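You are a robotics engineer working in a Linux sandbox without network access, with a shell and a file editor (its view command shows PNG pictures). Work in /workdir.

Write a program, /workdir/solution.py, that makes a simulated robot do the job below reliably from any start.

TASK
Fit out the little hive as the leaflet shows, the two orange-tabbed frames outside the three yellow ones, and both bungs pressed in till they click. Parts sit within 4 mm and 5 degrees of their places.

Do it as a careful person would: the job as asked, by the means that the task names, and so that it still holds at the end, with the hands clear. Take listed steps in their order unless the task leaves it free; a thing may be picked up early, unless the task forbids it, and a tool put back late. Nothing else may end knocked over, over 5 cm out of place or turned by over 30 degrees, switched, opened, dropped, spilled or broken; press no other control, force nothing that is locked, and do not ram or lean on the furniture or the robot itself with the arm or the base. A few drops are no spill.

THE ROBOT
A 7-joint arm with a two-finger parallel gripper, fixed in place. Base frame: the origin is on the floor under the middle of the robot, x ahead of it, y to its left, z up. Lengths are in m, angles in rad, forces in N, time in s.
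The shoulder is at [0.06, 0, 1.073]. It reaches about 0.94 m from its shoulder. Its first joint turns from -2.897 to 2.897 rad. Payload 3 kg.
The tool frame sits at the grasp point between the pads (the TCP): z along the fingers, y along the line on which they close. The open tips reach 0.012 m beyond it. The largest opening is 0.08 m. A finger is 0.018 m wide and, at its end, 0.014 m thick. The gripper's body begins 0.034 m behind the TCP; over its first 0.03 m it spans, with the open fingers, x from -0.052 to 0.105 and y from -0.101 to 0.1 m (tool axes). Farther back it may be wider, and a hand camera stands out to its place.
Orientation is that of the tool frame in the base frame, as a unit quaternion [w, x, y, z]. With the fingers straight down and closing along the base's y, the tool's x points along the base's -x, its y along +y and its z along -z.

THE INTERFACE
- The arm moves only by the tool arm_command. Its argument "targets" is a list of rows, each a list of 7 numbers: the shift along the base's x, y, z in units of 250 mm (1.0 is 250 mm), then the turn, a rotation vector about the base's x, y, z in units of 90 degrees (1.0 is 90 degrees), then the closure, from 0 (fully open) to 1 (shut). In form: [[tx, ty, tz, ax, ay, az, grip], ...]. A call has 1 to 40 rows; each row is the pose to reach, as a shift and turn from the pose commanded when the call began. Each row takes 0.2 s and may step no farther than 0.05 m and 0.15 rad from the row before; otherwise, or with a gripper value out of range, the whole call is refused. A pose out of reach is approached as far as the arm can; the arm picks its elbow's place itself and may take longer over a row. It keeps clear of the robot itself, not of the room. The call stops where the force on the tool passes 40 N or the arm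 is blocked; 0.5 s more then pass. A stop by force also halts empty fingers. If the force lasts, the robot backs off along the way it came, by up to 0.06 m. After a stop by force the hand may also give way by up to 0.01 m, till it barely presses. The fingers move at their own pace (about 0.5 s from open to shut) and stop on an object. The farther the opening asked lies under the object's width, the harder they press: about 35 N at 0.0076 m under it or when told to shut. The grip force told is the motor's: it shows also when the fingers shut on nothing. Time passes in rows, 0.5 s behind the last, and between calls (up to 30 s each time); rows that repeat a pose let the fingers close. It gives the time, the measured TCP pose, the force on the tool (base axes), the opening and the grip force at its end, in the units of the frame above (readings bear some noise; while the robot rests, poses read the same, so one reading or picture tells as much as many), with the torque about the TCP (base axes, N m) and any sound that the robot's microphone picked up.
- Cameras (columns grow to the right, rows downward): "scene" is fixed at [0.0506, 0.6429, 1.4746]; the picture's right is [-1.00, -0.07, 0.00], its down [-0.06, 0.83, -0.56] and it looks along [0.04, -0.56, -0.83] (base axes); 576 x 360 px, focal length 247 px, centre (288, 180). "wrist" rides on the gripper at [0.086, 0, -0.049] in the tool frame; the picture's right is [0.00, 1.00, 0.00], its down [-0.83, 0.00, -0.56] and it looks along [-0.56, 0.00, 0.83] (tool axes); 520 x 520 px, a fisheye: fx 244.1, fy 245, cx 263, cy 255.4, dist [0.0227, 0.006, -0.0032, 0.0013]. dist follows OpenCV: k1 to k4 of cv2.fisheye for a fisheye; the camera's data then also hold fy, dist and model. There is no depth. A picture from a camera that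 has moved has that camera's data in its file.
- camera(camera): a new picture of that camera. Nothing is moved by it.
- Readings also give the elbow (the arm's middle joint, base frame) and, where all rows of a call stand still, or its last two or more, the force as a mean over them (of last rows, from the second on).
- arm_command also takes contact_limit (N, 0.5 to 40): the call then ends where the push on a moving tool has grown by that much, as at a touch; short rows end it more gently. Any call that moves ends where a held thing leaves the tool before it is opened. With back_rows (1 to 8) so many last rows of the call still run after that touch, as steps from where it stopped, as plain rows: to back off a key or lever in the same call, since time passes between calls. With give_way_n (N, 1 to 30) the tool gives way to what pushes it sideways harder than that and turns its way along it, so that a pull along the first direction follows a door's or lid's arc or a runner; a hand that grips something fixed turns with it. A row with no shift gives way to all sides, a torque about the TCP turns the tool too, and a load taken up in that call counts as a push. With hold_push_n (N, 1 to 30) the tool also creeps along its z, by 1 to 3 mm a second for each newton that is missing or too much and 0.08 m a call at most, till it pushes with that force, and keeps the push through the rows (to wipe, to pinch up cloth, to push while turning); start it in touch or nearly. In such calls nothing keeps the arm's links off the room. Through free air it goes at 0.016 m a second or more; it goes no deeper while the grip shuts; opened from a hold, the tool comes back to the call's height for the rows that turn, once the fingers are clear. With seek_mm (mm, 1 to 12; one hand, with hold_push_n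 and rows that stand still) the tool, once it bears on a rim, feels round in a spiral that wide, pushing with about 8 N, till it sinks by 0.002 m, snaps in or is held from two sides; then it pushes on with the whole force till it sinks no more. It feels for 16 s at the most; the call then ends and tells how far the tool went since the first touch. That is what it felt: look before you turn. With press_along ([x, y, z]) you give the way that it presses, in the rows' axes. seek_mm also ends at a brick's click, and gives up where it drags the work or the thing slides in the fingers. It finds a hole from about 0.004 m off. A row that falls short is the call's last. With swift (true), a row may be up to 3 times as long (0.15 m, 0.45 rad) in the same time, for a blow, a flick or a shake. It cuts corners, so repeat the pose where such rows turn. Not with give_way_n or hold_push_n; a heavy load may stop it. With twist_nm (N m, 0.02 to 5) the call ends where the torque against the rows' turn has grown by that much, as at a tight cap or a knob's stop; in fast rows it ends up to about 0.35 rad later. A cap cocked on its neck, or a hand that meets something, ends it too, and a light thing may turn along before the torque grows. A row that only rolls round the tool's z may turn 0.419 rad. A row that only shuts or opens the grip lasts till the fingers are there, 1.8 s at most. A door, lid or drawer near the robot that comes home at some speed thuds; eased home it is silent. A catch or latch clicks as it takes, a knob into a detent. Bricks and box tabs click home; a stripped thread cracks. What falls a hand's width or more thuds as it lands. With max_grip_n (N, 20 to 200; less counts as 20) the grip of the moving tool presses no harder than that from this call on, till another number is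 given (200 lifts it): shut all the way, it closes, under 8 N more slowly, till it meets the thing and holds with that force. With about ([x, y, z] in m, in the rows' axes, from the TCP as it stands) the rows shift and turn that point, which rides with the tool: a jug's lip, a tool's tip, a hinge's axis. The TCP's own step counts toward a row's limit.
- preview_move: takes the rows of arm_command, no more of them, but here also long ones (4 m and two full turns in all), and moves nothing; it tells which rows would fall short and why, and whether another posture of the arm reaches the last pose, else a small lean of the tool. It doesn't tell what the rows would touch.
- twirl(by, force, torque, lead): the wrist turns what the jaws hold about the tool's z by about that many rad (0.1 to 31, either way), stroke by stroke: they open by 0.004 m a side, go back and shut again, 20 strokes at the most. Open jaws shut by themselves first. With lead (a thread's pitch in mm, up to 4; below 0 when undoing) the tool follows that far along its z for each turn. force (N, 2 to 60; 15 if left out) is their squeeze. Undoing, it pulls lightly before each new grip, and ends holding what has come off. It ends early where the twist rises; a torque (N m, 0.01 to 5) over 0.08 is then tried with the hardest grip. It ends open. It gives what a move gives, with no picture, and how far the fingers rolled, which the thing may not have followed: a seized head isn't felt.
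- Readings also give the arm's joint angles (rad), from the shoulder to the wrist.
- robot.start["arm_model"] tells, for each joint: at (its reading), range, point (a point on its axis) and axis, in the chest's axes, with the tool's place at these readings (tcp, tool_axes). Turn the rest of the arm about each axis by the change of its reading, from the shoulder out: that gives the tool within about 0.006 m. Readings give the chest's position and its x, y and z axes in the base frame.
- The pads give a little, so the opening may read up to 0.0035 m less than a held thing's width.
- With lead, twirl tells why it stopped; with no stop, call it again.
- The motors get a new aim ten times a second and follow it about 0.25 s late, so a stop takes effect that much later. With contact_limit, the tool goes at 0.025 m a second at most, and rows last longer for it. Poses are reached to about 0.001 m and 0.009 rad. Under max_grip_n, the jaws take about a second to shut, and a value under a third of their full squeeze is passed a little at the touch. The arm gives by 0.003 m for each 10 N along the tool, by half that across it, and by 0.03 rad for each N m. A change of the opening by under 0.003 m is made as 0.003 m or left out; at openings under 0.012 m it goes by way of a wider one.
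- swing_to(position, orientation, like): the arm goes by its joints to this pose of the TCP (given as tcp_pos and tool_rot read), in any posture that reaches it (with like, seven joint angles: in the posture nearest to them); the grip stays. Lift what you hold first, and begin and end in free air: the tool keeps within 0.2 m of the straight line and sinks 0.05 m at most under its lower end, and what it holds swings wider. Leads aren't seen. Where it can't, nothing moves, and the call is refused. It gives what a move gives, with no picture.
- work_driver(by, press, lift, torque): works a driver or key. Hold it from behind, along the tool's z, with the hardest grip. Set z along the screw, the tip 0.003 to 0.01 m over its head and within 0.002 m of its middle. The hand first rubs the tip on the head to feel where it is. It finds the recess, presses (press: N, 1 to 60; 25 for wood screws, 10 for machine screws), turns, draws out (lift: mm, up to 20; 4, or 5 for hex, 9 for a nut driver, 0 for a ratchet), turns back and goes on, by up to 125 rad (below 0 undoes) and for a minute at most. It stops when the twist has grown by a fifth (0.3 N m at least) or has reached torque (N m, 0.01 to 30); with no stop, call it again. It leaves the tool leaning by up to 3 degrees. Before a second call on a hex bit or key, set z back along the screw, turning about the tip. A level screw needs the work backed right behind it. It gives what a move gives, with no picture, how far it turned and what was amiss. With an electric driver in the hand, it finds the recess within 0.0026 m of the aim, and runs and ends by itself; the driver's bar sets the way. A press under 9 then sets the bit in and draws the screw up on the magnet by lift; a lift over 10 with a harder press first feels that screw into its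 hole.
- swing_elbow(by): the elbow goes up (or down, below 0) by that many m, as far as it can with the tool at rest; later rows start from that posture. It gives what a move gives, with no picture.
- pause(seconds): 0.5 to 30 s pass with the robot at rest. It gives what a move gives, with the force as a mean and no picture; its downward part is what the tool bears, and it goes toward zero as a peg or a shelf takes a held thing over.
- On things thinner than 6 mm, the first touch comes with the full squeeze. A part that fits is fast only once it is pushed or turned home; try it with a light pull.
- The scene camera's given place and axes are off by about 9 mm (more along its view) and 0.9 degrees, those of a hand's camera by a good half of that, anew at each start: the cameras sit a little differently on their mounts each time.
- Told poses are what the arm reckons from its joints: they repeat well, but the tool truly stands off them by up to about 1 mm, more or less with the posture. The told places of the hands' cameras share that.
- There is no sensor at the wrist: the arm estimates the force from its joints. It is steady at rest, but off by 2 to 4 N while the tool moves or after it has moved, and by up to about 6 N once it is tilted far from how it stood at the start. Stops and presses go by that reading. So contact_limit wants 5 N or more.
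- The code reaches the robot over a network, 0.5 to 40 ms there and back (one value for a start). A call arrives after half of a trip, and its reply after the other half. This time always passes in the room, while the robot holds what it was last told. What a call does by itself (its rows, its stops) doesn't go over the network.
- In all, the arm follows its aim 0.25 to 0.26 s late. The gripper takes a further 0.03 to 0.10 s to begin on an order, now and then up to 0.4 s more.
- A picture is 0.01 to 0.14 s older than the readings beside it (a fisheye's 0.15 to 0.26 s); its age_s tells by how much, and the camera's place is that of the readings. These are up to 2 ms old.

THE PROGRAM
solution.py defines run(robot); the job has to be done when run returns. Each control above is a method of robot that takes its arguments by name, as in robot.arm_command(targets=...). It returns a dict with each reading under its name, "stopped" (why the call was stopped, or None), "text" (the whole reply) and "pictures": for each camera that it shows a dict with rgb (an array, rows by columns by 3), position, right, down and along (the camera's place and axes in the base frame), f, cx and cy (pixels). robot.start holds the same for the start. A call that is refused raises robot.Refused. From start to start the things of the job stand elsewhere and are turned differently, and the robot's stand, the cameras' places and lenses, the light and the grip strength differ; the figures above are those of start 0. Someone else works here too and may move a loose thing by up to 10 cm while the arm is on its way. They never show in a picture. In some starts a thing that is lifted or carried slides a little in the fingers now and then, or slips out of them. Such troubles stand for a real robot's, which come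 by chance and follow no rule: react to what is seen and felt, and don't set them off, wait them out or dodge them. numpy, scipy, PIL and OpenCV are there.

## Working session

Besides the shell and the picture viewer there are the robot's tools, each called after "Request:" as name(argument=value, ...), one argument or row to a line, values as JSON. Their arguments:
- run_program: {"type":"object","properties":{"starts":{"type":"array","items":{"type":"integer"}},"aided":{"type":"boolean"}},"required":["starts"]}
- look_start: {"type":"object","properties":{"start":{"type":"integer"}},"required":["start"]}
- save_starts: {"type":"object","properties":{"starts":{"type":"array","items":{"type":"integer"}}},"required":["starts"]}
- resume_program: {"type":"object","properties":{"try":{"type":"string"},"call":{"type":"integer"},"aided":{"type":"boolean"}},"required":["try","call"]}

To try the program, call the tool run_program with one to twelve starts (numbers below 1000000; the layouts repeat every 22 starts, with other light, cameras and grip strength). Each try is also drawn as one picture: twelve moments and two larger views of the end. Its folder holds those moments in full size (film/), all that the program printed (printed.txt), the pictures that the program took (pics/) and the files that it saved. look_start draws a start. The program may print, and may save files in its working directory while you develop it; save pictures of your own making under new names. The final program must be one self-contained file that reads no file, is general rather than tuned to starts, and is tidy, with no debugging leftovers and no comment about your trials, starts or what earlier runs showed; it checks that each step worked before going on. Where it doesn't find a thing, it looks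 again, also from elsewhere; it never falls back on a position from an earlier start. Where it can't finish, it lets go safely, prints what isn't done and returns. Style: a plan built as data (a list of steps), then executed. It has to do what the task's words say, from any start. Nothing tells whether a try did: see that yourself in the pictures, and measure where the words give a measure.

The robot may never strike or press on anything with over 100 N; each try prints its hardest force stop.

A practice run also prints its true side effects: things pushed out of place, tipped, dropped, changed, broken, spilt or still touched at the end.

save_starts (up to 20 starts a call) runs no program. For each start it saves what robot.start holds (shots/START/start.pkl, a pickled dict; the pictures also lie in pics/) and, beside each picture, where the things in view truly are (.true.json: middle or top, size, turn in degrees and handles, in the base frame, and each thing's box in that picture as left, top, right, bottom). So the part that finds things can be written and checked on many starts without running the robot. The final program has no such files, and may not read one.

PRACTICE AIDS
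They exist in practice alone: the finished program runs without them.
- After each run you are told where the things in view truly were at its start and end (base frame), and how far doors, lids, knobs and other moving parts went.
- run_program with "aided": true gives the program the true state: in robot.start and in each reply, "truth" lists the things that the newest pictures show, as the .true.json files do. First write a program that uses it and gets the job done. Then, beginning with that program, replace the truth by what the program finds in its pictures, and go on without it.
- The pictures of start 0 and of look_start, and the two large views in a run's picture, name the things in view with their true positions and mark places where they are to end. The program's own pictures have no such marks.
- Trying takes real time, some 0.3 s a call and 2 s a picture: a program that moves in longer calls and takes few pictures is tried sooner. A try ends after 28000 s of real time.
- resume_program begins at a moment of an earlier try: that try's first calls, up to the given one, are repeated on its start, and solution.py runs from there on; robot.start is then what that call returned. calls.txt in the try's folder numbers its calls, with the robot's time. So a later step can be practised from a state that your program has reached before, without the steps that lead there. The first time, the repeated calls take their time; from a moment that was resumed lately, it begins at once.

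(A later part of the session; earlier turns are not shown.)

```bash
cd /workdir; cat src/f_bench.py
```

```text
# ---------------------------------------------------------------- what is on the bench

KIT = {"hive": 1, "crown board": 1, "roof": 1, "orange frame": 2, "yellow frame": 3, "grid": 1,
       "feeder": 1, "float": 1, "bung": 2, "holder": 1, "gate": 1}
HANGING = ("orange frame", "yellow frame", "grid")
RACK_PITCH = 38
WORK_AREA = np.array([(0.3, -0.42), (0.98, 0.8)])
BENCH_HEIGHT = 0.74
SWING_SAG = 40 * MM
# Where the tool goes to overlook the bench: x, y, height over the bench, yaw and lean away from the camera.
OUTLOOKS = [(0.58, -0.2, 0.3, -20, 20), (0.62, 0.0, 0.3, 0, 15), (0.74, -0.08, 0.3, 150, 10),
            (0.7, 0.26, 0.32, 175, 10), (0.56, 0.42, 0.28, 100, 15), (0.55, 0.5, 0.28, 35, 10),
            (0.56, 0.28, 0.25, 10, -15), (0.6, 0.24, 0.28, -70, 35), (0.52, 0.12, 0.24, -70, 10)]
MORE_OUTLOOKS = [(0.5, -0.3, 0.22, -90, 20), (0.76, -0.24, 0.25, 90, 15), (0.76, 0.1, 0.27, 170, 20),
                 (0.64, 0.42, 0.28, 150, 10), (0.48, 0.6, 0.24, 60, 20), (0.45, 0.3, 0.22, 30, 25)]


class Trouble(Exception):
    """Something did not go as meant; the message says what."""


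@dataclass(eq=False)
class Thing:
    name: str
    pose: np.ndarray
    fitted: bool = False

    @property
    def kind(self):
        return KINDS[self.name]

    @property
    def shape(self):
        return self.kind.shape

    @property
    def big(self):
        return self.shape.radius > 0.12

    @property
    def middle(self):
        return apply(self.pose, self.shape.middle)


class Bench:
    """The things on the bench, and the looking that keeps their poses true."""

    def __init__(self, arm):
        self.arm = arm
        self.things = []
        self.mount = np.zeros(6)
        self.table, self.table_rgb = BENCH_HEIGHT, None
        self.ground, self.view = None, None
        self.held, self.in_hand = None, None

    def named(self, name):
        return [thing for thing in self.things if thing.name == name]

    @property
    def hive(self):
        return self.named("hive")[0]

    def others(self, *leave_out):
        return [(thing.shape, thing.pose) for thing in self.things if thing not in leave_out]

    def level(self, *leave_out):
        """The height above which there is free air."""
        return max([apply(pose, shape.corners)[:, 2].max() for shape, pose in self.others(*leave_out)]
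                   + [self.table + HIVE.high[2]]) + 20 * MM

    def room(self, parts, *leave_out):
        """The clearance of placed shapes to the things."""
        return clearance(parts, self.others(*leave_out))

    def over_table(self, parts):
        return min(apply(pose, shape.corners)[:, 2].min() for shape, pose in parts) - self.table

    def on_ground(self, shape, pose, overhang=0.0):
        """Whether the shape stands within the part of the bench that was seen to bear things."""
        return (apply(pose, shape.corners)[:, :2] @ self.ground[:, :2].T + self.ground[:, 2]).max() < overhang

    def whole(self, thing):
        """The thing and all that goes along with it."""
        return [thing] + [part for part in self.things if part.fitted and thing is self.hive]

    def moved(self, thing, pose):
        change = pose @ inv(thing.pose)
        for part in self.whole(thing):
            part.pose = change @ part.pose

    def outline(self):
        """The corners of the hand and of what it holds, in the tool's frame."""
        parts = hand_parts(np.eye(4), 0.08) + ([(self.held.shape, self.in_hand)] if self.held else [])
        return np.vstack([apply(pose, shape.corners) for shape, pose in parts])

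    def above(self, tool, spare=0.0):
        """The pose straight above this one from which the hand and its load can travel."""
        return raised(tool, max(0, self.level() + spare - apply(tool, self.outline())[:, 2].min()))

    def go_to(self, tool, exactly=True):
        """Travel above all things.  The empty hand swings, which keeps the arm's posture tidy."""
        arm = self.arm
        far = apart(arm.tool, tool)[0] > 0.12 or abs(arm.spin_to(tool)) > 1 or abs(arm.joints[2]) > 0.6
        for swing in (far and not self.held, True):
            if swing:
                if self.above(arm.tool, SWING_SAG)[2, 3] > arm.tool[2, 3] + 5 * MM:
                    arm.move(self.above(arm.tool, SWING_SAG), 0.045)
                arm.swing(self.above(tool, SWING_SAG))
            if not arm.travel(tool, self.level(), self.outline(), 0.03 if self.held else 0.045):
                raise Trouble(arm.reply["stopped"])
            distance, angle = apart(arm.tool, tool)
            if not exactly or distance < 8 * MM and angle < 4 * DEG:
                return
            log("   SHORT", distance / MM, angle / DEG, arm.joints) #DEV
        raise Trouble("the arm does not get there")

    def look(self):
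        picture = self.arm.robot.camera(camera="wrist")["pictures"]["wrist"]
        self.view = View(picture, self.arm.tool, self.arm.opening, self.mount)
        if self.held:
            self.view.load = [(self.held.shape, self.find_in_hand(self.view))]
        return self.view

    def find_in_hand(self, view):
        """The pose of the held thing, which may have slid or swung in the fingers."""
        guess = view.tool @ self.in_hand
        usual = np.array([1.5 * DEG, 4 * DEG, 2 * DEG, 2.5 * MM, 0.8 * MM, 2.5 * MM])
        fits = [fit(self.held.shape, guess, [view], view.tool, usual * wider) for wider in (1, (1, 4, 1, 3, 1, 3))]
        pose, share = fits[int(fits[1][1] > fits[0][1] + 0.05)]
        log("   in hand", [round(float(q), 2) for _, q in fits], off(view.tool, pose @ inv(self.in_hand))) #DEV
        if share > 0.3:
            change = inv(view.tool) @ pose @ inv(self.in_hand)
            if abs(change[0, 3]) < self.held.kind.vague:
                change[0, 3] = 0
            self.in_hand = change @ self.in_hand
        return view.tool @ self.in_hand

    def screens(self, thing):
        """The things that may hide this one."""
        return self.others(thing, self.held)

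    def look_at(self, thing, upright=False, unlike=()):
        """Go to where the camera tells the thing's pose best, and look.

        upright: its height is wanted too.  unlike: views from whose places to keep away.
        """
        places = [self.above(shift(*thing.middle) @ turn(z=yaw) @ shift(x=back) @ DOWN)
                  for yaw in np.arange(12) * np.pi / 6 for back in (0.03, -0.04, -0.1)]

        def doubt(tool):
            seen = Edges(thing.shape, thing.pose, self.view.imagined(tool), self.screens(thing), 1)
            slopes = seen.jacobian(shift(*thing.middle))[:, 2:5 + upright] / (thing.shape.radius, 1, 1, 1)[:3 + upright]
            way = np.linalg.norm(tool[:3, 3] - self.arm.tool[:3, 3]) + 0.1 * abs(self.arm.spin_to(tool))
            return np.sqrt(np.trace(np.linalg.inv(slopes.T @ slopes + np.eye(3 + upright)))) * (1 + way)

        places = [place for place, reached in zip(places, self.arm.reach.solve(places)[1]) if reached
                  and all(np.linalg.norm(view.imagined(place).eye - view.eye) > 60 * MM for view in unlike)]
        if places:
            self.go_to(min(places, key=doubt))
        return self.look()

    def look_around(self, thing):
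        """Views of the thing from two opposite sides, so that the camera's errors cancel."""
        pairs = [[self.above(shift(*thing.middle) @ turn(z=heading(thing.pose) + yaw + side) @ shift(x=back) @ DOWN, 20 * MM)
                  for side in (0, np.pi)] for yaw in np.array([0, 20, -20, 45, -45, 90]) * DEG for back in (0, 0.04)]
        pair = next((pair for pair in pairs if self.arm.reach.solve(pair)[1].all()), None)
        if pair is None:
            first = self.look_at(thing)
            return [first, self.look_at(thing, unlike=[first])]
        return [self.look_from(tool) for tool in sorted(pair, key=lambda tool: abs(self.arm.spin_to(tool)))]

    def look_over(self, spot):
        """Views of the surroundings of a spot from four sides."""
        reach = self.arm.reach
        spot = reach.shoulder + (spot - reach.shoulder) * np.clip(reach.radius(spot), 0.45, 0.72) / reach.radius(spot)
        places = [self.above(shift(*spot[:2], self.table + 0.22) @ turn(z=reach.azimuth(spot) + yaw) @ DOWN)
                  for yaw in np.array([-135, -45, 45, 135]) * DEG]
        places.sort(key=self.arm.spin_to, reverse=bool(self.arm.joints[6] < 0))
        return [self.look_from(tool) for tool in places]

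    def look_from(self, tool):
        self.go_to(tool, exactly=False)
        return self.look()

    def confirm(self, thing, views, astray=4 * MM, slack=0.0):
        """Whether the thing is seen close to where it is thought to be.  Its pose is corrected if off by over the slack."""
        others = self.screens(thing)
        askew = 0 if thing.kind.round and abs(thing.pose[2, 2]) > 0.99 else min(6 * DEG, astray / thing.shape.radius)
        pose, edges = fit_standing(thing.shape, thing.pose, views, others, astray, askew)
        colour = self.colour(thing.kind, pose, views, others)
        log("   confirm", thing.name, edges, colour, off(thing.pose, pose)) #DEV
        seen = edges > 0.35 and edges * colour > 0.15 or thing.big and edges > 0.6
        if seen and not thing.kind.same(pose, thing.pose, slack, slack / thing.shape.radius):
            self.moved(thing, pose)
        return seen

    def overlook(self, outlooks):
        return [self.look_from(self.above(shift(x, y, self.table + height) @ turn(z=yaw * DEG) @ turn(y=lean * DEG) @ DOWN))
                for x, y, height, yaw, lean in outlooks]

    def survey(self):
        """Calibrate the camera and find everything."""
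        views = self.overlook(OUTLOOKS)
        self.take_stock(views)
        if self.missing():
            views += self.overlook(MORE_OUTLOOKS)
            self.find_standing(views)
        if not self.named("hive"):
            raise Trouble("the hive is not to be seen")
        self.place_rack()
        feet = np.vstack([apply(pose, shape.corners)[:, :2] for shape, pose in self.others()])
        self.ground = ConvexHull(feet).equations

    def place_rack(self):
        """The rack is told by what hangs in it."""
        hanging = np.array([thing.pose for thing in self.things if thing.name in HANGING])
        if len(hanging):
            yaw = np.angle(np.exp(2j * np.arctan2(hanging[:, 1, 1], hanging[:, 0, 1])).sum()) / 2
            places = apply(turn(z=-yaw), hanging[:, :3, 3])
            middle = np.median(places[:, 0]), (places[:, 1].min() + places[:, 1].max()) / 2, self.table
            self.things.append(Thing("rack", turn(z=yaw) @ shift(*middle)))

    def take_stock(self, views):
        self.mount = mount_from_features(views)
        for view in views:
            view.set_mount(self.mount)
        spots = np.array([(x, y, self.table) for x in np.arange(0.5, 0.85, 0.01) for y in np.arange(-0.15, 0.45, 0.01)])
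        self.table_rgb = np.median(np.vstack([v.sample(v.pixels(spots[v.shows(spots)])[None])[0] for v in views]), 0)
        self.find_standing(views, ["hive"])
        if self.things:
            hive = self.hive
            hive.pose = fit(HIVE, hive.pose, views, hive.pose, (0, 0, DEG, 2 * MM, 2 * MM, 6 * MM))[0]
            self.table = hive.pose[2, 3]
            self.find_standing(views, ["crown board", "roof"])
            self.mount, poses = mount_from_edges(views, self.mount, self.others())
            for thing, pose in zip(self.things, poses):
                thing.pose = pose
            self.table = hive.pose[2, 3]
        self.find_standing(views, [name for name in self.missing() if name != "gate"])
        gate = Thing("gate", np.eye(4))
        if self.search(gate, views, WORK_AREA) and self.is_seen(gate, views):
            self.things.append(gate)
        self.find_standing(views)

    def missing(self):
        return [name for name, count in KIT.items() if len(self.named(name)) < count]

    def find_standing(self, views, names=None):
        """Find the missing things that stand or hang as usual."""
        for name in names or self.missing():
            kind, wanted = KINDS[name], KIT[name] - len(self.named(name))
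            screens = [(HIVE_BLOCK, hive.pose) for hive in self.named("hive")]
            beside = [frame.pose @ at(side * RACK_PITCH, 0, -6) for frame in self.things for side in (-1, 1)
                      if frame.name in HANGING and name == "grid"]
            guesses = beside or likely_poses(kind, kind.stowed or kind.rests[:1], views, self.table, self.table_rgb,
                                             WORK_AREA, screens, 3 + 2 * wanted)
            found = sorted((self.judge(kind, pose, views) for pose in guesses), key=lambda pair: -pair[0])
            log(name, np.array([q for q, _ in found])) #DEV
            for quality, pose in found:
                if quality > 0.2 and len(self.named(name)) < KIT[name] and self.room([(kind.shape, pose)]) > -3 * MM \
                        and not any(kind.same(pose, twin.pose, 15 * MM, np.pi) for twin in self.named(name)):
                    self.things.append(Thing(name, self.facing(pose, views) if name == "hive" else pose))

    def judge(self, kind, pose, views):
        """Fit a standing thing of that kind near the pose.  Returns how well it is seen there, and the pose."""
        others = [other for other in self.others() if gap(other, (kind.shape, pose)) > -6 * MM]
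        views = best_views(kind.shape, pose, views, others)
        pose, edges = fit_standing(kind.shape, pose, views, others, 6 * MM, 0 if kind.round else 6 * DEG)
        return edges * self.colour(kind, pose, views, others), pose

    def colour(self, kind, pose, views, others):
        """How well the kind's colours show.  Of a tilted thing, one of them may be hidden."""
        shares = [colour_share(kind.shape, pose, views, self.table_rgb, others, [c]) for c in kind.colours]
        return min(shares) if pose[2, 2] > 0.99 else colour_share(kind.shape, pose, views, self.table_rgb, others)

    def facing(self, pose, views):
        """Of the hive's two ways round, the one whose landing board and label are there."""
        def evidence(way):
            front = colour_share(HIVE_FRONT, way, views, self.table_rgb, [(HIVE_BLOCK, way)])
            way, edges = fit_standing(HIVE, way, views, (), 2 * MM, DEG)
            return edges + 0.3 * front, way
        return max(map(evidence, (pose, pose @ turn(z=np.pi))), key=lambda pair: pair[0])[1]

    def slots(self, thing):
        """The poses in which the thing may hang in the hive or in the rack."""
        if thing.name not in HANGING:
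            return []
        hung = shift(z=-thing.shape.high[2])
        return ([hive.pose @ at(x, 0, 120) @ hung for hive in self.named("hive") for x in SLOTS]
                + [rack.pose @ at(0, RACK_PITCH * k, 104) @ turn(z=np.pi / 2) @ hung
                   for rack in self.named("rack") for k in np.arange(-2.5, 3)])

    def search(self, thing, views, area, hints=()):
        """Give the thing the pose that the views speak for most, however it lies.  False if there is none."""
        kind, others = thing.kind, self.others(*self.whole(thing), self.held)
        bounds = np.c_[area, (self.table - 8 * MM, self.table + 0.22)]
        hunt = Hunt(kind, views, others, self.table, self.table_rgb, bounds)
        screens = [(HIVE_BLOCK, hive.pose) for hive in self.named("hive") if hive is not thing]
        guesses = likely_poses(kind, kind.stowed + kind.rests, views, self.table, self.table_rgb, area, screens, 6)
        if thing.name == "hive":
            guesses = [self.facing(fit_standing(HIVE, pose, views, others)[0], views) for pose in guesses[:3]]
        else:
            guesses += [*hints, *self.slots(thing), *hunt.best(14)]
        marks, found = hunt.marks(600), []
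        for size, count in ((1, len(guesses)), (1.6, 3), (0.6, 2)):
            for pose in guesses[:count]:
                self.moved(thing, pose)
                others = self.screens(thing)
                near = best_views(kind.shape, pose, views, others)
                pose, edges = fit_freely(kind, pose, near, others, size)
                shown = sum(len(visible_edges(kind.shape, pose, view, others)) for view in near)
                found.append(((edges - 0.3) * shown * np.sqrt(max(hunt.score(pose[None], marks)[0], 0.001)), pose))
            found.sort(key=lambda pair: -pair[0])
            guesses = [pose for _, pose in found]
        log("   search", thing.name, np.array([q for q, _ in found[:8]]), [np.round(apply(p, kind.shape.middle) / MM).tolist() for _, p in found[:1]]) #DEV
        if found and found[0][0] > 0:
            self.moved(thing, guesses[0])
            return True
        return False

    def is_seen(self, thing, views):
        """Whether the views show the thing where a search has put it.  If it rests as usual, it is set level."""
        kind, others = thing.kind, self.screens(thing)
        views = best_views(kind.shape, thing.pose, views, others, 5)
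        pose, edges = fit_freely(kind, thing.pose, views, others, 0.6)
        for rest in [raised(rest, self.table) for rest, _, _ in kind.landings] + self.slots(thing):
            level, lowest = (apply(one, kind.shape.corners)[:, 2].min() for one in (rest, pose))
            if abs(level - lowest) < 5 * MM and rest[2, :3] @ pose[2, :3] > np.cos(12 * DEG if kind.round else 7 * DEG):
                flush = grounded(kind.shape, turned_up(pose, rest[2, :3], kind.shape.middle), level)
                flush, share = fit_standing(kind.shape, flush, views, others, 2 * MM, 2 * DEG * (not kind.round))
                if share > edges - 0.04:
                    pose, edges = flush, share
                break
        colour = colour_share(kind.shape, pose, views, self.table_rgb, others)
        log("   seen", thing.name, edges, colour, apply(pose, kind.shape.middle) / MM, np.arccos(pose[2, 2].clip(-1, 1)) / DEG) #DEV
        self.moved(thing, pose)
        return edges > 0.45 and colour > 0.3 and self.room([(kind.shape, pose)], *self.whole(thing), self.held) > -6 * MM

    def find_again(self, thing, hints=()):
        """Look for a thing that is not where it was: close by first, then all over the bench."""
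        lost, nearby = thing.pose, thing.middle[:2] + np.array([[-0.22], [0.22]])
        views = self.look_over(thing.middle)
        for outlooks, area in (((), nearby), ((), nearby), (OUTLOOKS, WORK_AREA), (MORE_OUTLOOKS, WORK_AREA)):
            views += self.overlook(outlooks)
            if self.search(thing, views, area, hints):
                first = self.look_at(thing, upright=True)
                views += [first, self.look_at(thing, upright=True, unlike=[first])]
                if self.is_seen(thing, views):
                    return
            self.moved(thing, lost)
        raise Trouble(f"the {thing.name} is not to be seen")
```

```bash
cd /workdir; cat src/g_planner.py src/i_plan.py
```

```text
# ---------------------------------------------------------------- choosing grips and spots

STEEPEST = 62 * DEG
WRIST_RADIUS = 85 * MM
RISES = np.array([0, 7, 16, 30, 50, 80, 120]) * MM
MARGINS = np.array([8, 5, 3, 1.8, 1]) * MM


@dataclass
class Way:
    """How a thing gets to a goal: the grip, the opening to take it with, and its pose when it is let go.

    rest: its pose after that, if it isn't put in its seat.  drag: it stays on the table.
    """
    grip: Grip
    opening: float
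    goal: np.ndarray
    cost: float
    rest: np.ndarray = None
    drag: bool = False

    @property
    def final(self):
        return self.rest is None


def lean_of(tool):
    return np.arccos(np.clip(-tool[2, 2], -1, 1))


def between(a, b, share):
    return shift(*(a[:3, 3] + share * (b - a)[:3, 3])) @ turn(*(share * rotvec(b @ inv(a)))) @ shift(*-a[:3, 3]) @ a


class Planner:
    """Works out, on the models alone, what the hand can do."""

    def __init__(self, bench):
        self.bench, self.reach = bench, bench.arm.reach
        self.failures = []

    def possible(self, pose, grips):
        """The grips on a thing in that pose that come from above and keep the hand off the table."""
        rows = pose[2] @ np.array([grip.pose for grip in grips]).reshape(-1, 4, 4)
        ups = np.c_[rows[:, 0], -np.abs(rows[:, 1]), rows[:, 2]]
        fingers = (ups @ FINGER.corners.T).min(1) + ups[:, 1] * [grip.width / 2 + 3 * MM for grip in grips]
        lowest = rows[:, 3] + np.minimum(fingers, (rows[:, :3] @ PALM.corners.T).min(1))
        return list(itertools.compress(grips, (ups[:, 2] < -np.cos(STEEPEST)) & (lowest > self.bench.table + 0.8 * MM)))

    def reachable(self, thing, pairs):
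        """For each (pose, grip), whether the arm gets there, and straight up from there till all is clear."""
        level = self.bench.level(thing)
        tools = [raised(pose @ grip.pose, rise) for pose, grip in pairs
                 for rise in (0, max(level - apply(pose, thing.shape.corners)[:, 2].min(), 50 * MM))]
        if not tools:
            return []
        joints, reached = self.reach.solve(tools)
        wrists = self.reach.wrists(joints)
        for shape, pose in self.bench.others(thing):
            reached &= shape.distance(apply(inv(pose), wrists)) > WRIST_RADIUS
        return (reached & (wrists[:, 2] > self.bench.table + WRIST_RADIUS)).reshape(-1, 2).all(1)

    def opening(self, thing, pose, grip, margins=MARGINS):
        """The widest opening with which the hand gets straight down to the grip; None too if it has failed twice there."""
        path = [raised(pose @ grip.pose, rise) for rise in RISES]
        if sum(np.less(apart(path[0], failure), (8 * MM, 12 * DEG)).all() for failure in self.failures) > 1:
            return None
        own = [(thing.shape, pose)]
        if any(self.bench.room([(PALM, tool)], thing) < 2 * MM or clearance([(PALM, tool)], own) < MM for tool in path):
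            return None
        for margin in margins:
            opening = min(grip.width + 2 * margin, 0.08)
            fingers = [finger for tool in path for finger in hand_parts(tool, opening)[1:]]
            if self.bench.room(fingers, thing) > margin / 3 - 0.9 * MM and clearance(fingers, own) > -0.1 * MM:
                return opening
        return None

    def best(self, thing, start, goals, grips, spare=0.25, most_spin=7.0):
        """The best way from the start to one of the goals, each given as (pose, cost); None if there is none."""
        grips = self.possible(start, grips)
        grips = list(itertools.compress(grips, self.reachable(thing, [(start, grip) for grip in grips])))
        options = sorted(((grip.cost + cost + lean_of(start @ grip.pose) ** 2 + 3 * lean_of(goal @ grip.pose) ** 2, goal, grip)
                          for goal, cost in goals for grip in self.possible(goal, grips)), key=lambda option: option[0])
        best, openings = None, {}
        for first in range(0, len(options), 60):
            batch = options[first:first + 60]
            for cost, goal, grip in itertools.compress(batch, self.reachable(thing, [option[1:] for option in batch])):
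                if best and best.cost < cost + spare:
                    return best
                if grip not in openings:
                    openings[grip] = self.opening(thing, start, grip)
                if openings[grip] and self.opening(thing, goal, grip, MARGINS[-1:]):
                    spin = np.ptp(self.reach.solve([start @ grip.pose, goal @ grip.pose])[0][:, 6])
                    cramped = max(0.0, 8 * MM - self.bench.room([(PALM, start @ grip.pose)], thing))
                    cost += 0.03 * spin + 0.04 * (2 * MARGINS[0] + grip.width - openings[grip] + 2 * cramped) / MM
                    if spin < most_spin and (not best or cost < best.cost):
                        best = Way(grip, openings[grip], goal, cost)
        return best

    def usable(self, thing, poses, grips, most=None):
        """The grips with which the hand can hold the thing in one of these poses."""
        pairs = [(pose, grip) for pose in poses for grip in self.possible(pose, grips)]
        found = []
        for pose, grip in itertools.compress(pairs, self.reachable(thing, pairs)):
            if grip not in found and self.opening(thing, pose, grip, MARGINS[-1:]):
                found.append(grip)
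                if len(found) == most:
                    break
        return found

    def seats(self, step, base):
        """The poses in which the step's part may be let go, each with a cost."""
        return [(raised(base @ step.seat @ turn(x=step.slant) @ twin, fall), fall / 0.02)
                for twin in KINDS[step.part].twins for fall in np.arange(step.fall, -MM, -2.5 * MM)]

    def upright(self, step, grips):
        """The grips with which the step's part can be put in without the hand leaning too far."""
        return [grip for grip in grips if grip.square and lean_of(step.seat @ grip.pose) < step.lean]

    def next_move(self, thing, step):
        """The way to the thing's seat, or else to a spot from which it can be taken anew.

        Only if the usual grips won't do, any grip is tried, and a frame may go in from a leaning hand.
        """
        lenient = replace(step, lean=50 * DEG, fall=10 * MM) if thing.name in HANGING else step
        return self.first_move(thing, step, thing.kind.grips, 1) or self.first_move(thing, lenient, thing.kind.all_grips, 3)

    def first_move(self, thing, step, grips, most):
        """The first move of a plan that sets the thing down as seldom as it can, and `most` times at the most."""
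        seats = self.seats(step, self.bench.named(step.base)[0].pose)
        way = self.best(thing, thing.pose, seats, self.upright(step, grips))
        if way:
            return way
        now = self.usable(thing, [thing.pose], grips)
        then = self.usable(thing, [seat for seat, _ in seats], self.upright(step, grips), 250)
        for _ in range(most if now else 0):
            landings = [(raised(rest, self.bench.table), raised(tilted, self.bench.table), cost)
                        for rest, tilted, cost in thing.kind.landings]
            landings = [landing for landing in landings if self.possible(landing[0], then)]
            way = self.halfway(thing, landings, now, then)
            if way:
                return way
            then = list({grip: None for _, tilted, _ in landings for grip in self.possible(tilted, grips)
                         if grip.square and grip not in now})
        return None

    def halfway(self, thing, landings, now, then):
        """The way to a free spot where the thing is put with one of the first grips and taken with one of the second."""
        options = []
        for rest, tilted, cost in landings:
            put, take = (self.likeliest(pose, self.possible(pose, grips)) for pose, grips in ((tilted, now), (rest, then)))
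            if put:
                hardship = sum(grip.cost + lean_of(pose @ grip.pose) ** 2 for pose, grip in ((tilted, put[0]), (rest, take[0])))
                options.append((cost + hardship, cost, rest, tilted, put, take))
        for _, extra, rest, tilted, put, take in sorted(options, key=lambda option: option[0])[:5]:
            ways = []
            for cost, spot in self.spots(thing, rest, 2500 if thing.big else 400):
                free = [grip for grip in take if self.bench.room([(PALM, spot @ grip.pose)], thing) > 8 * MM]
                onward = free and self.best(thing, spot, [(spot, 0)], free)
                way = onward and self.to_spot(thing, spot @ inv(rest) @ tilted, put)
                if way:
                    ways.append(replace(way, rest=spot, cost=way.cost + extra + cost + onward.cost))
                    if len(ways) == 8:
                        break
            if ways:
                return min(ways, key=lambda way: way.cost)
        return None

    def likeliest(self, pose, grips):
        return sorted(grips, key=lambda grip: grip.cost + lean_of(pose @ grip.pose) ** 2)[:16]

    def to_spot(self, thing, spot, grips):
        """The way to a spot on the table.  Big things that stand on it are dragged, if nothing is in their path."""
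        if thing.big and abs(thing.pose[2] - spot[2]).max() < 6 * MM:
            path = [between(thing.pose, spot, share) for share in np.linspace(0, 1, 9)]
            whole = self.bench.whole(thing)
            least = min(self.bench.room([(thing.shape, thing.pose)], *whole) - MM, 4 * MM)
            if self.bench.room([(thing.shape, pose) for pose in path], *whole) > least:
                planner = self.supposing({part: raised(part.pose, -1) for part in whole if part is not thing})
                way = planner.best(thing, thing.pose, [(spot, 0)], grips, most_spin=2.8)
                if way and all(self.bench.room([(PALM, pose @ way.grip.pose)], *whole) > 2 * MM for pose in path):
                    return replace(way, rest=spot, drag=True)
            return None
        return self.best(thing, thing.pose, [(spot, 0)], [grip for grip in grips if grip.square])

    def spots(self, thing, rest, most=2500):
        """Poses in this rest with room around them, each with a cost: the freest and nearest first."""
        bench, big = self.bench, thing.big
        others = bench.others(*bench.whole(thing))
        grid = np.stack(np.meshgrid(*[np.arange(low, high, 0.02) for low, high in WORK_AREA.T], [0.0]), -1).reshape(-1, 3)
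        grid = grid[self.reach.radius(grid) > 0.42]
        taken = cKDTree(np.vstack([apply(pose, shape.face)[::3, :2] for shape, pose in others]))
        free, way = taken.query(grid[:, :2])[0], np.linalg.norm((grid - thing.middle)[:, :2], axis=1)
        far = np.maximum(self.reach.radius(grid) - 0.7, 0)
        costs = 5 * way + 3 * far if big else way + 3 * far - 6 * np.minimum(free, 0.15)
        yaws = np.array([0, 15, -15, 30, -30, 50, -50, 70, -70, 90, -90] if big else range(-180, 180, 30)) * DEG
        order = [(cost + abs(yaw) * (0.6 if big else 0.03), k, yaw)
                 for k, cost in enumerate(costs) if free[k] > 0.045 and (way[k] < 0.25 or not big) for yaw in yaws]
        for cost, k, yaw in sorted(order):
            spot = shift(*grid[k]) @ turn(z=heading(thing.pose) + yaw) @ rest
            if bench.on_ground(thing.shape, spot, 10 * MM) and clearance([(thing.shape, spot)], others) > 10 * MM:
                yield cost, spot
                most -= 1
                if not most:
                    return

    def way_out(self, thing, hand):
        """The shift that gets the thing, and the hand that holds it, free of its neighbours: None if straight up will do."""
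        def ease(way):
            parts = [(shape, shift(*(way * far)) @ pose) for shape, pose in [(thing.shape, thing.pose), *hand] for far in RISES[1:]]
            return min(self.bench.room(parts, thing), 0) + 4 * MM * way[2]
        axes = [axis * np.sign(axis[2]) for axis in thing.pose[:3, :3].T if 0.5 < abs(axis[2]) < 0.99]
        best = max(axes, key=ease, default=None)
        return shift(*(best * 70 * MM)) if axes and ease(best) > ease(np.array([0, 0, 1.0])) else None

    def supposing(self, poses):
        """A planner for the bench with some things at other poses."""
        bench = copy.copy(self.bench)
        bench.things = [Thing(thing.name, poses[thing]) if thing in poses else thing for thing in bench.things]
        return Planner(bench)

    def hinders(self, hive, step, todo):
        """Whether the hive, at that pose, has the step's seat out of reach or is in the way of taking its part."""
        bench = self.bench
        poses = {thing: hive @ inv(bench.hive.pose) @ thing.pose for thing in bench.whole(bench.hive)}
        for earlier in todo[:todo.index(step) + 1]:
            thing = next((thing for thing in bench.named(earlier.part) if thing not in poses), None)
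            base = next((poses[base] for base in bench.named(earlier.base) if base in poses), None)
            if thing is None or base is None:
                return False
            if earlier is not step:
                poses[thing] = base @ earlier.seat
        planner, grips = self.supposing(poses), thing.kind.grips
        sources = [thing.pose] + [raised(rest, bench.table) for rest in thing.kind.stowed or thing.kind.rests[:2]]
        brought = [grip for pose in sources for grip in self.possible(pose, self.upright(step, grips))]
        if not planner.usable(thing, [seat for seat, _ in self.seats(step, base)], list(dict.fromkeys(brought)), 1):
            return True
        without = self.supposing({key: raised(pose, -1) for key, pose in poses.items()})
        return not planner.usable(thing, [thing.pose], grips, 1) and bool(without.usable(thing, [thing.pose], grips, 1))

    def hive_move(self, urgent, todo):
        """If the hive hinders an urgent step, the least move that cures it: best for all steps still to do."""
        hive = self.bench.hive
        hindered = [step for step in urgent if self.hinders(hive.pose, step, todo)]
        if not hindered:
            return None
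        ways = []
        for _, spot in self.spots(hive, raised(hive.kind.rests[0], self.bench.table)):
            way = self.to_spot(hive, spot, hive.kind.grips)
            if way and not any(self.hinders(spot, step, todo) for step in dict.fromkeys(hindered + urgent)):
                ways.append((sum(self.hinders(spot, step, todo) for step in todo), way))
                if ways[-1][0] == 0 or len(ways) == 12:
                    break
        return min(ways, key=lambda pair: pair[0], default=(0, None))[1]


# ---------------------------------------------------------------- the job

@dataclass(eq=False)
class Step:
    """One part and its seat in the frame of the thing that takes it.

    entry: how high above its seat the part is free.  blind: the part hides its seat from the camera.
    lean: how far the hand may lean.  aside: how far the part keeps off the wall down to its entry.
    slant: how it leans on its way in.  fall: how far it may slide home by itself.  press: it has to click.
    covers: it hides the parts that went in before.
    """
    words: str
    part: str
    base: str
    seat: np.ndarray
    entry: float
    blind: bool = False
    lean: float = 21 * DEG
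    aside: float = 0.0
    slant: float = 0.0
    fall: float = 0.0
    press: bool = False
    covers: bool = False


PLAN = [
    Step("orange frame in slot 1", "orange frame", "hive", at(-93, 0, 26), 82 * MM),
    Step("orange frame in slot 5", "orange frame", "hive", at(23, 0, 26), 82 * MM),
    Step("yellow frame in slot 2", "yellow frame", "hive", at(-64, 0, 26), 82 * MM),
    Step("yellow frame in slot 3", "yellow frame", "hive", at(-35, 0, 26), 82 * MM),
    Step("yellow frame in slot 4", "yellow frame", "hive", at(-6, 0, 26), 82 * MM),
    Step("grid beside the frames", "grid", "hive", at(47.5, 0, 20), 88 * MM),
    Step("feeder behind the grid", "feeder", "hive", at(83, 0, 68), 40 * MM),
    Step("float in the feeder", "float", "feeder", at(0, 0, 4), 38 * MM),
    Step("gate in front of the entrance", "gate", "hive", at(0, -70.3, 14), 39 * MM,
         lean=56 * DEG, aside=4 * MM, slant=2.5 * DEG, fall=20 * MM),
    Step("crown board on the hive", "crown board", "hive", at(0, 0, 122), 12 * MM, blind=True, covers=True),
    Step("first bung pressed in", "bung", "crown board", at(-70, 0, 1), 10 * MM, press=True),
    Step("second bung pressed in", "bung", "crown board", at(70, 0, 1), 10 * MM, press=True),
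    Step("roof on top", "roof", "hive", at(0, 0, 118), 38 * MM, blind=True, lean=41 * DEG),
]


def run(robot):
    job = Job(robot, PLAN)
    try:
        job.bench.survey()
        for _ in range(2 * len(PLAN)):
            if job.todo():
                import pickle; pickle.dump(dict(things=[(t.name, t.pose, t.fitted) for t in job.bench.things], mount=job.bench.mount, table=job.bench.table, rgb=job.bench.table_rgb, ground=job.bench.ground, time=job.arm.reply["time_s"], asked=job.arm.asked, reach=job.arm.reach.__dict__), open(f"state{PLAN.index(job.todo()[0])}.pkl", "wb")) #DEV
                job.do(job.todo()[0])
    except (Trouble, robot.Refused) as trouble:
        print(f"Stopped: {trouble}.")
    try:
        job.stand_clear()
    except (Trouble, robot.Refused) as trouble:
        print(f"The hand could not stand clear: {trouble}.")
    print(f"Not done: {'; '.join(step.words for step in job.todo())}." if job.todo() else "The hive is fitted out.")
```

```bash
cd /workdir; cat src/h_job.py src/e_arm.py
```

```text
# ---------------------------------------------------------------- doing a step

ATTEMPTS = 14
# Shifts in the seat's frame (mm) that are tried in turn while a part meets something on its way in.
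NUDGES = [(0, 0), (0, 0), (0, 1.5), (0, -1.5), (1.8, 0), (-1.8, 0), (2, 2), (-2, -2), (2, -2), (-2, 2)]


class Job:
    """Takes, carries and fits the parts, and checks each of these."""

    def __init__(self, robot, plan):
        self.arm = Arm(robot)
        self.bench = Bench(self.arm)
        self.planner = Planner(self.bench)
        self.plan, self.done = plan, {}
        self.taken = self.way = self.origin = None

    def todo(self):
        return [step for step in self.plan if step not in self.done]

    def base(self, step):
        return self.bench.named(step.base)[0]

    def do(self, step):
        """Carry out a step, unless earlier ones turn out to want doing again."""
        log("==", step.words, self.arm.reply["time_s"]) #DEV
        if step.covers and not self.review():
            return
        for _ in range(ATTEMPTS):
            thing, way = self.choose(step)
            log("  way", thing.name, way.final, way.drag, lean_of(thing.pose @ way.grip.pose) / DEG, lean_of(way.goal @ way.grip.pose) / DEG, way.grip.width / MM, way.opening / MM, way.goal[:3, 3] / MM, np.arccos(way.goal[2, 2].clip(-1, 1)) / DEG, way.grip in thing.kind.grips) #DEV
            try:
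                self.bring(thing, way, step)
            except Trouble as trouble:
                print(f"{step.words}: {trouble}")
                log("  TROUBLE", trouble) #DEV
                self.recover(thing)
                if thing.name == step.part and not step.press and self.near_seat(thing, step):
                    self.check(thing, step)
            if step in self.done:
                return
        raise Trouble(f"no success in {ATTEMPTS} attempts")

    def choose(self, step):
        """The next thing to move, and how.  The hive can only be moved until it is covered."""
        bench, todo = self.bench, self.todo()
        if not any(done.covers for done in self.done):
            way = self.planner.hive_move(todo if step.covers else [step], todo)
            if way:
                return bench.hive, way
        for look_again in (False, True):
            loose = [thing for thing in bench.named(step.part) if not thing.fitted]
            if not loose:
                loose = [Thing(step.part, bench.hive.pose)]
                bench.find_again(loose[0])
                bench.things += loose
            elif look_again:
                self.planner.failures.clear()
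                bench.find_again(self.taken if self.taken in loose else loose[0])
            ways = [(thing, way) for thing in loose for way in [self.planner.next_move(thing, step)] if way]
            if ways:
                return min(ways, key=lambda pair: (pair[0] is not self.taken, not pair[1].final, pair[1].cost))
        raise Trouble(f"there is no way to bring the {step.part} to its place")

    def bring(self, thing, way, step):
        """Move the thing that way, unless a last look shows that the way has to be planned anew."""
        measured = way.final and step.blind
        if measured and not (self.measure(self.base(step)) and self.measure(thing)):
            return
        if not self.hover(thing, way, 3 * MM if measured else 0):
            return
        self.take(thing, way)
        if way.final:
            self.put_in(thing, way, step)
            if not self.check(thing, step):
                raise Trouble(f"the {thing.name} does not sit in its place")
        else:
            (self.drag if way.drag else self.put_down)(thing, way)
            self.locate(thing)

    def locate(self, thing):
        if not self.bench.confirm(thing, [self.bench.look_at(thing)]):
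            self.bench.find_again(thing)

    def measure(self, thing):
        """Get the thing's pose as exactly as can be.  False if it had to be looked for."""
        if self.bench.confirm(thing, self.bench.look_around(thing), 2.5 * MM):
            return True
        self.bench.find_again(thing)
        return False

    def hover(self, thing, way, slack):
        """Go above the grip, and see whether the thing is still where the way was planned from."""
        arm, bench, planned = self.arm, self.bench, thing.pose
        arm.asked = way.opening
        over = bench.above(raised(thing.pose @ way.grip.pose, 50 * MM))
        bench.go_to(over)
        if not bench.confirm(thing, [bench.look()], slack=slack):
            self.locate(thing)
        if not thing.kind.same(planned, thing.pose, 8 * MM, 8 * DEG):
            return False
        thing.pose = thing.kind.nearest(thing.pose, planned)
        if apart(arm.tool, over)[0] > 5 * MM:
            bench.go_to(over)
        return True

    def take(self, thing, way):
        arm, bench, grip = self.arm, self.bench, way.grip
        tool = thing.pose @ grip.pose
        self.taken, self.way, self.origin = thing, way, thing.pose
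        arm.settle(raised(tool, arm.tool[2, 3] - tool[2, 3]))
        if arm.lower(tool, 25 * MM) > 3 * MM:
            log("   met at", off(tool, arm.tool), arm.reply["force"], arm.reply["wrist_torque"]) #DEV
            self.planner.failures.append(tool)
            raise Trouble(f"the hand met something on its way to the {thing.name}")
        arm.set_opening(0.0 if grip.square else grip.width - 2.5 * MM)
        log("   grip", arm.opening / MM, arm.reply["grip_force"], off(tool, arm.tool)) #DEV
        if not self.holds() or arm.opening > grip.width + 3 * MM:
            arm.set_opening(way.opening)
            self.planner.failures.append(tool)
            raise Trouble(f"the fingers missed the {thing.name}")
        bench.held, bench.in_hand = thing, inv(grip.pose)
        out = self.planner.way_out(thing, hand_parts(tool, grip.width))
        if out is not None:
            log("   out", out[:3, 3] / MM) #DEV
            arm.feel(out @ arm.tool, 15.0)
            self.must_hold()

    def carry_over(self, goal):
        """Bring the held thing straight above the goal, and look at it there."""
        self.bench.go_to(self.bench.above(raised(goal @ inv(self.bench.in_hand), 20 * MM)))
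        self.must_hold()
        return self.bench.look()

    def holds(self):
        return self.arm.opening > max(self.way.grip.width - 5 * MM, 1.2 * MM)

    def must_hold(self):
        if not self.holds():
            raise Trouble(f"the {self.bench.held.name} slipped out of the fingers")

    def sink(self, goal, gently, beyond):
        """Lower the held thing to the goal, and a little beyond if it isn't borne there.  Returns the height left."""
        arm, tool = self.arm, goal @ inv(self.bench.in_hand)
        arm.settle(raised(tool, arm.tool[2, 3] - tool[2, 3]))
        left = arm.lower(raised(tool, -beyond), gently + beyond) - beyond
        self.must_hold()
        return left

    def release(self):
        """Open as far as there is room, and rise."""
        arm, bench, thing = self.arm, self.bench, self.bench.held
        grip = Grip(inv(bench.in_hand), self.way.grip.width, 0)
        bench.moved(thing, arm.tool @ bench.in_hand)
        bench.held = None
        arm.set_opening(self.planner.opening(thing, thing.pose, grip, MARGINS[1:]) or grip.width + 2.5 * MM)
        arm.move(raised(arm.tool, 25 * MM), 0.01)
        self.rise()

    def rise(self):
        self.arm.move(self.bench.above(self.arm.tool), rest=2)

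    def put_down(self, thing, way):
        self.carry_over(way.goal)
        left = self.sink(way.goal, 15 * MM, 1.0 * MM)
        log("   put down", left / MM) #DEV
        if left > 6 * MM:
            raise Trouble(f"something is in the way of the {thing.name}")
        self.release()
        self.bench.moved(thing, way.rest)

    def drag(self, thing, way):
        arm, start, goal = self.arm, self.arm.tool, way.goal
        tool = goal @ inv(thing.pose) @ start
        distance, angle = apart(start, tool)
        count = int(max(distance / (4.5 * MM), angle / (1.5 * DEG))) + 1
        path = [between(thing.pose, goal, share) @ inv(thing.pose) @ start for share in np.arange(1, count + 1) / count]
        arm.run(path + [tool] * 2, contact_limit=22.0)
        log("   dragged", off(tool, arm.tool), arm.reply["force"], arm.opening / MM) #DEV
        self.bench.in_hand = inv(start) @ thing.pose
        self.release()

    def put_in(self, thing, way, step):
        bench = self.bench
        base = self.base(step)
        seat = inv(base.pose) @ way.goal
        fall = (seat - step.seat)[2, 3]
        self.arm.clicked = False
        for nudge in NUDGES:
            view = self.carry_over(base.pose @ seat)
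            if not step.blind and not self.sight(base, view):
                continue
            goal = base.pose @ at(*nudge, 0) @ seat
            if bench.room(hand_parts(goal @ inv(bench.in_hand), way.grip.width - 2 * MM), thing) < -2.5 * MM:
                raise Trouble(f"the {thing.name} has shifted too far in the fingers")
            free = step.entry - fall + 4 * MM
            if step.aside and self.sink(raised(goal, free) @ shift(y=-step.aside), 0, 0) > 3 * MM:
                continue
            left = self.sink(goal, free, 0.0 if fall > MM else 2 * MM)
            log("   left", nudge, left / MM, self.arm.reply["force"], self.arm.reply["wrist_torque"]) #DEV
            if step.blind and left > 3 * MM: keep = bench.in_hand; bench.look(); log("   goal", goal[:3, 3] / MM, heading(goal) / DEG); bench.in_hand = keep #DEV
            if step.press and left < 10 * MM:
                self.arm.press()
                left = (self.arm.tool @ bench.in_hand - goal)[2, 3]
                log("   pressed", left / MM, self.arm.clicked) #DEV
            if left < 3 * MM or step.press and self.arm.clicked:
                return self.release()
        raise Trouble(f"the {thing.name} does not go in")

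    def sight(self, base, view):
        """Correct the pose of what takes the part.  False if it had to be looked for."""
        hive = self.bench.hive
        if any(self.bench.confirm(thing, [view], 3 * MM) for thing in dict.fromkeys([base, hive])):
            return True
        self.bench.find_again(hive)
        return False

    def near_seat(self, thing, step):
        return thing.kind.same(thing.pose, self.base(step).pose @ step.seat, 5 * MM, 6 * DEG)

    def sits(self, thing, step, views):
        """Whether the views show the thing in the step's seat."""
        kind = thing.kind
        seat = kind.nearest(self.base(step).pose @ step.seat, thing.pose)
        spread = np.array([1.5 * DEG, 1.5 * DEG, 1.5 * DEG * (not kind.round), 1.5 * MM, 1.5 * MM, 3 * MM])
        pose, share = fit(kind.shape, seat, views, seat @ shift(*kind.shape.middle), spread, self.bench.screens(thing))
        log("   sits", thing.name, share, off(seat, pose)) #DEV
        sunk = np.clip((seat - pose)[2, 3], 0, 3 * MM)
        thing.pose = seat
        return share > 0.35 and kind.same(raised(pose, sunk), seat, 3.5 * MM, 4.5 * DEG)

    def check(self, thing, step):
        """See that the part sits in its place; if the first look doesn't show that, look from the best place."""
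        bench, views = self.bench, []
        thing.pose = thing.kind.nearest(self.base(step).pose @ step.seat, thing.pose)
        for from_here in (not step.fall, False):
            views.append(bench.look() if from_here else bench.look_at(thing, upright=True, unlike=views))
            if not step.blind:
                bench.confirm(self.base(step), views, 2 * MM)
            if self.sits(thing, step, views):
                self.done[step], thing.fitted = thing, True
                return True
        return False

    def review(self):
        """Before the hive is covered: whether all its parts still sit.  The steps of the others are to do again."""
        bench, count = self.bench, len(self.done)
        views = bench.look_around(bench.hive)
        if not bench.confirm(bench.hive, views):
            bench.find_again(bench.hive)
            views = bench.look_around(bench.hive)
        for step, thing in list(self.done.items()):
            if not self.sits(thing, step, views) and not self.check(thing, step):
                print(f"{step.words}: the {thing.name} has left its place")
                del self.done[step]
                thing.fitted = False
                bench.find_again(thing)
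        return len(self.done) == count

    def let_go(self):
        """Put back what the hand still holds, and rise with open fingers."""
        arm, bench = self.arm, self.bench
        if bench.held and self.holds() and not self.way.drag:
            try:
                self.carry_over(self.origin)
                self.sink(self.origin, 0.1, 1.0 * MM)
            except Trouble as trouble:
                print(trouble)
        if bench.held and self.holds():
            self.release()
        elif bench.held:
            bench.moved(bench.held, arm.tool @ bench.in_hand)
            bench.held = None
        self.rise()
        arm.asked = 0.08

    def recover(self, thing):
        """After trouble: free the hand and find out where the thing is now."""
        self.let_go()
        self.bench.find_again(thing, [self.origin] if thing is self.taken else [])

    def stand_clear(self):
        self.let_go()
        self.arm.move(raised(self.arm.tool, 50 * MM))


# ---------------------------------------------------------------- the arm

DOWN = turn(y=np.pi)


def raised(pose, by):
    return shift(z=by) @ pose


def lean_and_yaw(tool):
    """The tool's orientation as a turn about the vertical, followed by a lean (a rotation vector)."""
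    axis = np.cross((0, 0, -1), tool[:3, 2])
    lean = unit(axis) * np.arctan2(np.linalg.norm(axis), -tool[2, 2])
    return lean, heading(turn(*-lean) @ tool @ DOWN)


class Reach:
    """The arm's geometry: tells which poses of the tool it reaches with room to spare."""

    def __init__(self, start):
        model, chest = start["arm_model"], np.array(start["chest position"])
        self.zero = np.array(model["at"])
        self.points, self.axes = np.array(model["point"]) + chest, unit(np.array(model["axis"]))
        self.tcp = np.array(model["tcp"]) + chest
        self.turned = Rotation.from_matrix(np.array(model["tool_axes"]).T).as_matrix()
        self.low, self.high = (np.array(model["range"]) + (0.12, -0.12)).T
        self.low[3] = 0.68
        self.shoulder = self.points[0]

    def radius(self, points):
        return np.linalg.norm((points - self.shoulder)[..., :2], axis=-1)

    def azimuth(self, points):
        return np.arctan2(points[..., 1] - self.shoulder[1], points[..., 0] - self.shoulder[0])

    def _forward(self, joints):
        turned, moved = np.eye(3)[None], np.zeros((1, 3))
        points, axes = np.zeros((2, len(joints), 7, 3))
        for i, (point, axis, angle) in enumerate(zip(self.points, self.axes, (joints - self.zero).T)):
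            points[:, i], axes[:, i] = turned @ point + moved, turned @ axis
            turned = turned @ Rotation.from_rotvec(angle[:, None] * axis).as_matrix()
            moved = points[:, i] - turned @ point
        return turned @ self.tcp + moved, turned @ self.turned, points, axes

    def wrists(self, joints):
        return self._forward(joints)[2][:, 5]

    def solve(self, tools):
        """Joint angles for each pose, with the elbow up, and whether they reach it."""
        tools = np.array(tools).reshape(-1, 4, 4)
        joints = np.tile([0, 0.5, 0, 1.7, 0, 0.9, 0], (len(tools), 1))
        joints[:, 0] = self.azimuth(tools[:, :3, 3] - 0.2 * tools[:, :3, 2])
        joints[:, 6] = joints[:, 0] - [lean_and_yaw(tool)[1] for tool in tools]
        for step in range(24):
            tcp, turned, points, axes = self._forward(joints)
            twist = Rotation.from_matrix(tools[:, :3, :3] @ turned.transpose(0, 2, 1)).as_rotvec()
            miss = np.c_[tools[:, :3, 3] - tcp, 0.3 * twist]
            jacobian = np.concatenate([np.cross(axes, tcp[:, None] - points), 0.3 * axes], 2)
            square = jacobian.transpose(0, 2, 1) @ jacobian + 2e-4 * np.eye(6)
            change = (jacobian @ np.linalg.solve(square, miss[..., None]))[..., 0]
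            joints += change / np.maximum(1, np.abs(change).max(1, keepdims=True) / 0.4)
            joints[:, 2] *= 0.8 if step < 14 else 1
            joints[:, :6] = np.clip(joints[:, :6], self.low[:6], self.high[:6])
        middle = (self.low[6] + self.high[6]) / 2
        joints[:, 6] = middle + wrap(joints[:, 6] - middle)
        return joints, (np.abs(miss).max(1) < 0.7 * MM) & (np.abs(joints[:, 6] - middle) < self.high[6] - middle)


class Arm:
    """Moves the tool through poses of the base frame."""

    def __init__(self, robot):
        self.robot, self.reach = robot, Reach(robot.start)
        self.asked, self.clicked = 0.08, False
        self._note(robot.start)

    def _note(self, reply):
        self.reply = reply
        w, *xyz = reply["tool_rot"]
        self.tool = shift(*reply["tcp_pos"])
        self.tool[:3, :3] = Rotation.from_quat([*xyz, w]).as_matrix()
        self.opening, self.joints = reply["gripper_width"], np.array(reply["joint angles"])
        self.clicked |= any(line.startswith("heard") and ("snap" in line or "click" in line)
                            for line in reply.get("text", "").splitlines())

    def run(self, poses, **options):
        """Go through the poses, one each row.  False if something stopped the arm."""
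        for first in range(0, len(poses), 40):
            start = poses[first - 1] if first else self.tool
            rows = [[*((pose - start)[:3, 3] / 0.25), *(rotvec(pose @ inv(start)) / (np.pi / 2)), 1 - self.asked / 0.08]
                    for pose in poses[first:first + 40]]
            self._note(self.robot.arm_command(targets=np.round(rows, 5).tolist(), **options))
            if self.reply["stopped"] or "heard" in self.reply["text"]: log("   stop:", self.reply["stopped"], [l for l in self.reply["text"].splitlines() if "heard" in l], self.reply["force"], self.reply["wrist_torque"]) #DEV
            if self.reply["stopped"]:
                return False
        return True

    def line(self, start, goal, step, spin=None):
        """Poses on the way to the goal, eased at both ends."""
        (lean_a, yaw_a), (lean_b, yaw_b) = lean_and_yaw(start), lean_and_yaw(goal)
        spin = wrap(yaw_b - yaw_a) if spin is None else spin + wrap(yaw_b - yaw_a - spin)
        way = (goal - start)[:3, 3]
        angle = abs(spin) + np.linalg.norm(lean_b - lean_a)
        count = int(1.25 * max(np.linalg.norm(way) / step, angle / min(0.14, 4.5 * step))) + 1
        speeds = np.clip(np.minimum(np.arange(count) + 1, count - np.arange(count)) / (0.2 * count + 1), 0, 1)
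        return [shift(*(start[:3, 3] + t * way)) @ turn(*(lean_a + t * (lean_b - lean_a))) @ turn(z=yaw_a + t * spin) @ DOWN
                for t in np.cumsum(speeds) / speeds.sum()]

    def spin_to(self, goal):
        """How far the tool turns about the vertical on its way to the goal, given the wrist's range."""
        swing = self.reach.azimuth(goal[:3, 3]) - self.reach.azimuth(self.tool[:3, 3])
        return swing - (self.reach.solve([goal])[0][0, 6] - self.joints[6])

    def move(self, goal, step=0.03, rest=0):
        return self.run(self.line(self.tool, goal, step) + [goal] * rest)

    def travel(self, goal, level, load, step):
        """Up, across and down to the goal.  On the way across, the load (points of the tool's frame) is above the level."""
        spin = self.spin_to(goal)
        hang = max(-(load @ pose[2, :3]).min() for pose in [self.tool, *self.line(self.tool, goal, 0.1, spin)])
        up, over = (raised(pose, max(0, level + hang - pose[2, 3])) for pose in (self.tool, goal))
        return self.run(self.line(self.tool, up, step) + self.line(up, over, step, spin)
                        + self.line(over, goal, step) + [goal] * 2)

    def swing(self, goal):
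        """Go by the joints, into the posture that Reach plans with, if the robot will."""
        *xyz, w = Rotation.from_matrix(goal[:3, :3]).as_quat().tolist()
        try:
            self._note(self.robot.swing_to(position=goal[:3, 3].tolist(), orientation=[w, *xyz],
                                           like=self.reach.solve([goal])[0][0].tolist()))
        except self.robot.Refused as refusal:
            print(f"No swing: {refusal}")

    def settle(self, goal):
        """Go to a pose close by, exactly."""
        for _ in range(2):
            distance, angle = apart(self.tool, goal)
            if distance < 0.3 * MM and angle < 0.2 * DEG:
                break
            if not self.move(goal, 0.01, rest=1):
                return False
        return True

    def feel(self, goal, limit=7.0, step=4 * MM):
        """Go straight to the goal, but stop at a touch.  Returns the distance left."""
        start, way = self.tool, (goal - self.tool)[:3, 3]
        count = int(np.linalg.norm(way) / step) + 1
        twist = rotvec(goal @ inv(start))
        self.run([shift(*(start[:3, 3] + t * way)) @ turn(*(t * twist)) @ shift(*-start[:3, 3]) @ start
                  for t in np.arange(1, count + 1) / count], contact_limit=limit)
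        return max(0.0, (goal - self.tool)[:3, 3] @ unit(way))

    def lower(self, goal, gently):
        """Feel down to a goal below, the last stretch slowly.  Returns the height left."""
        above = raised(goal, gently)
        if self.tool[2, 3] < above[2, 3] + 5 * MM or self.feel(above, 8.0, 4.5 * MM) < 2 * MM:
            self.feel(goal, 7.0, 2 * MM)
        return self.tool[2, 3] - goal[2, 3]

    def press(self):
        """Push straight down till it clicks."""
        for force in (27.0, 33.0):
            if not self.clicked:
                self.feel(raised(self.tool, -24 * MM), force, 1.5 * MM)

    def set_opening(self, opening):
        self.asked = min(opening, 0.08)
        self.run([self.tool] * 4)
```

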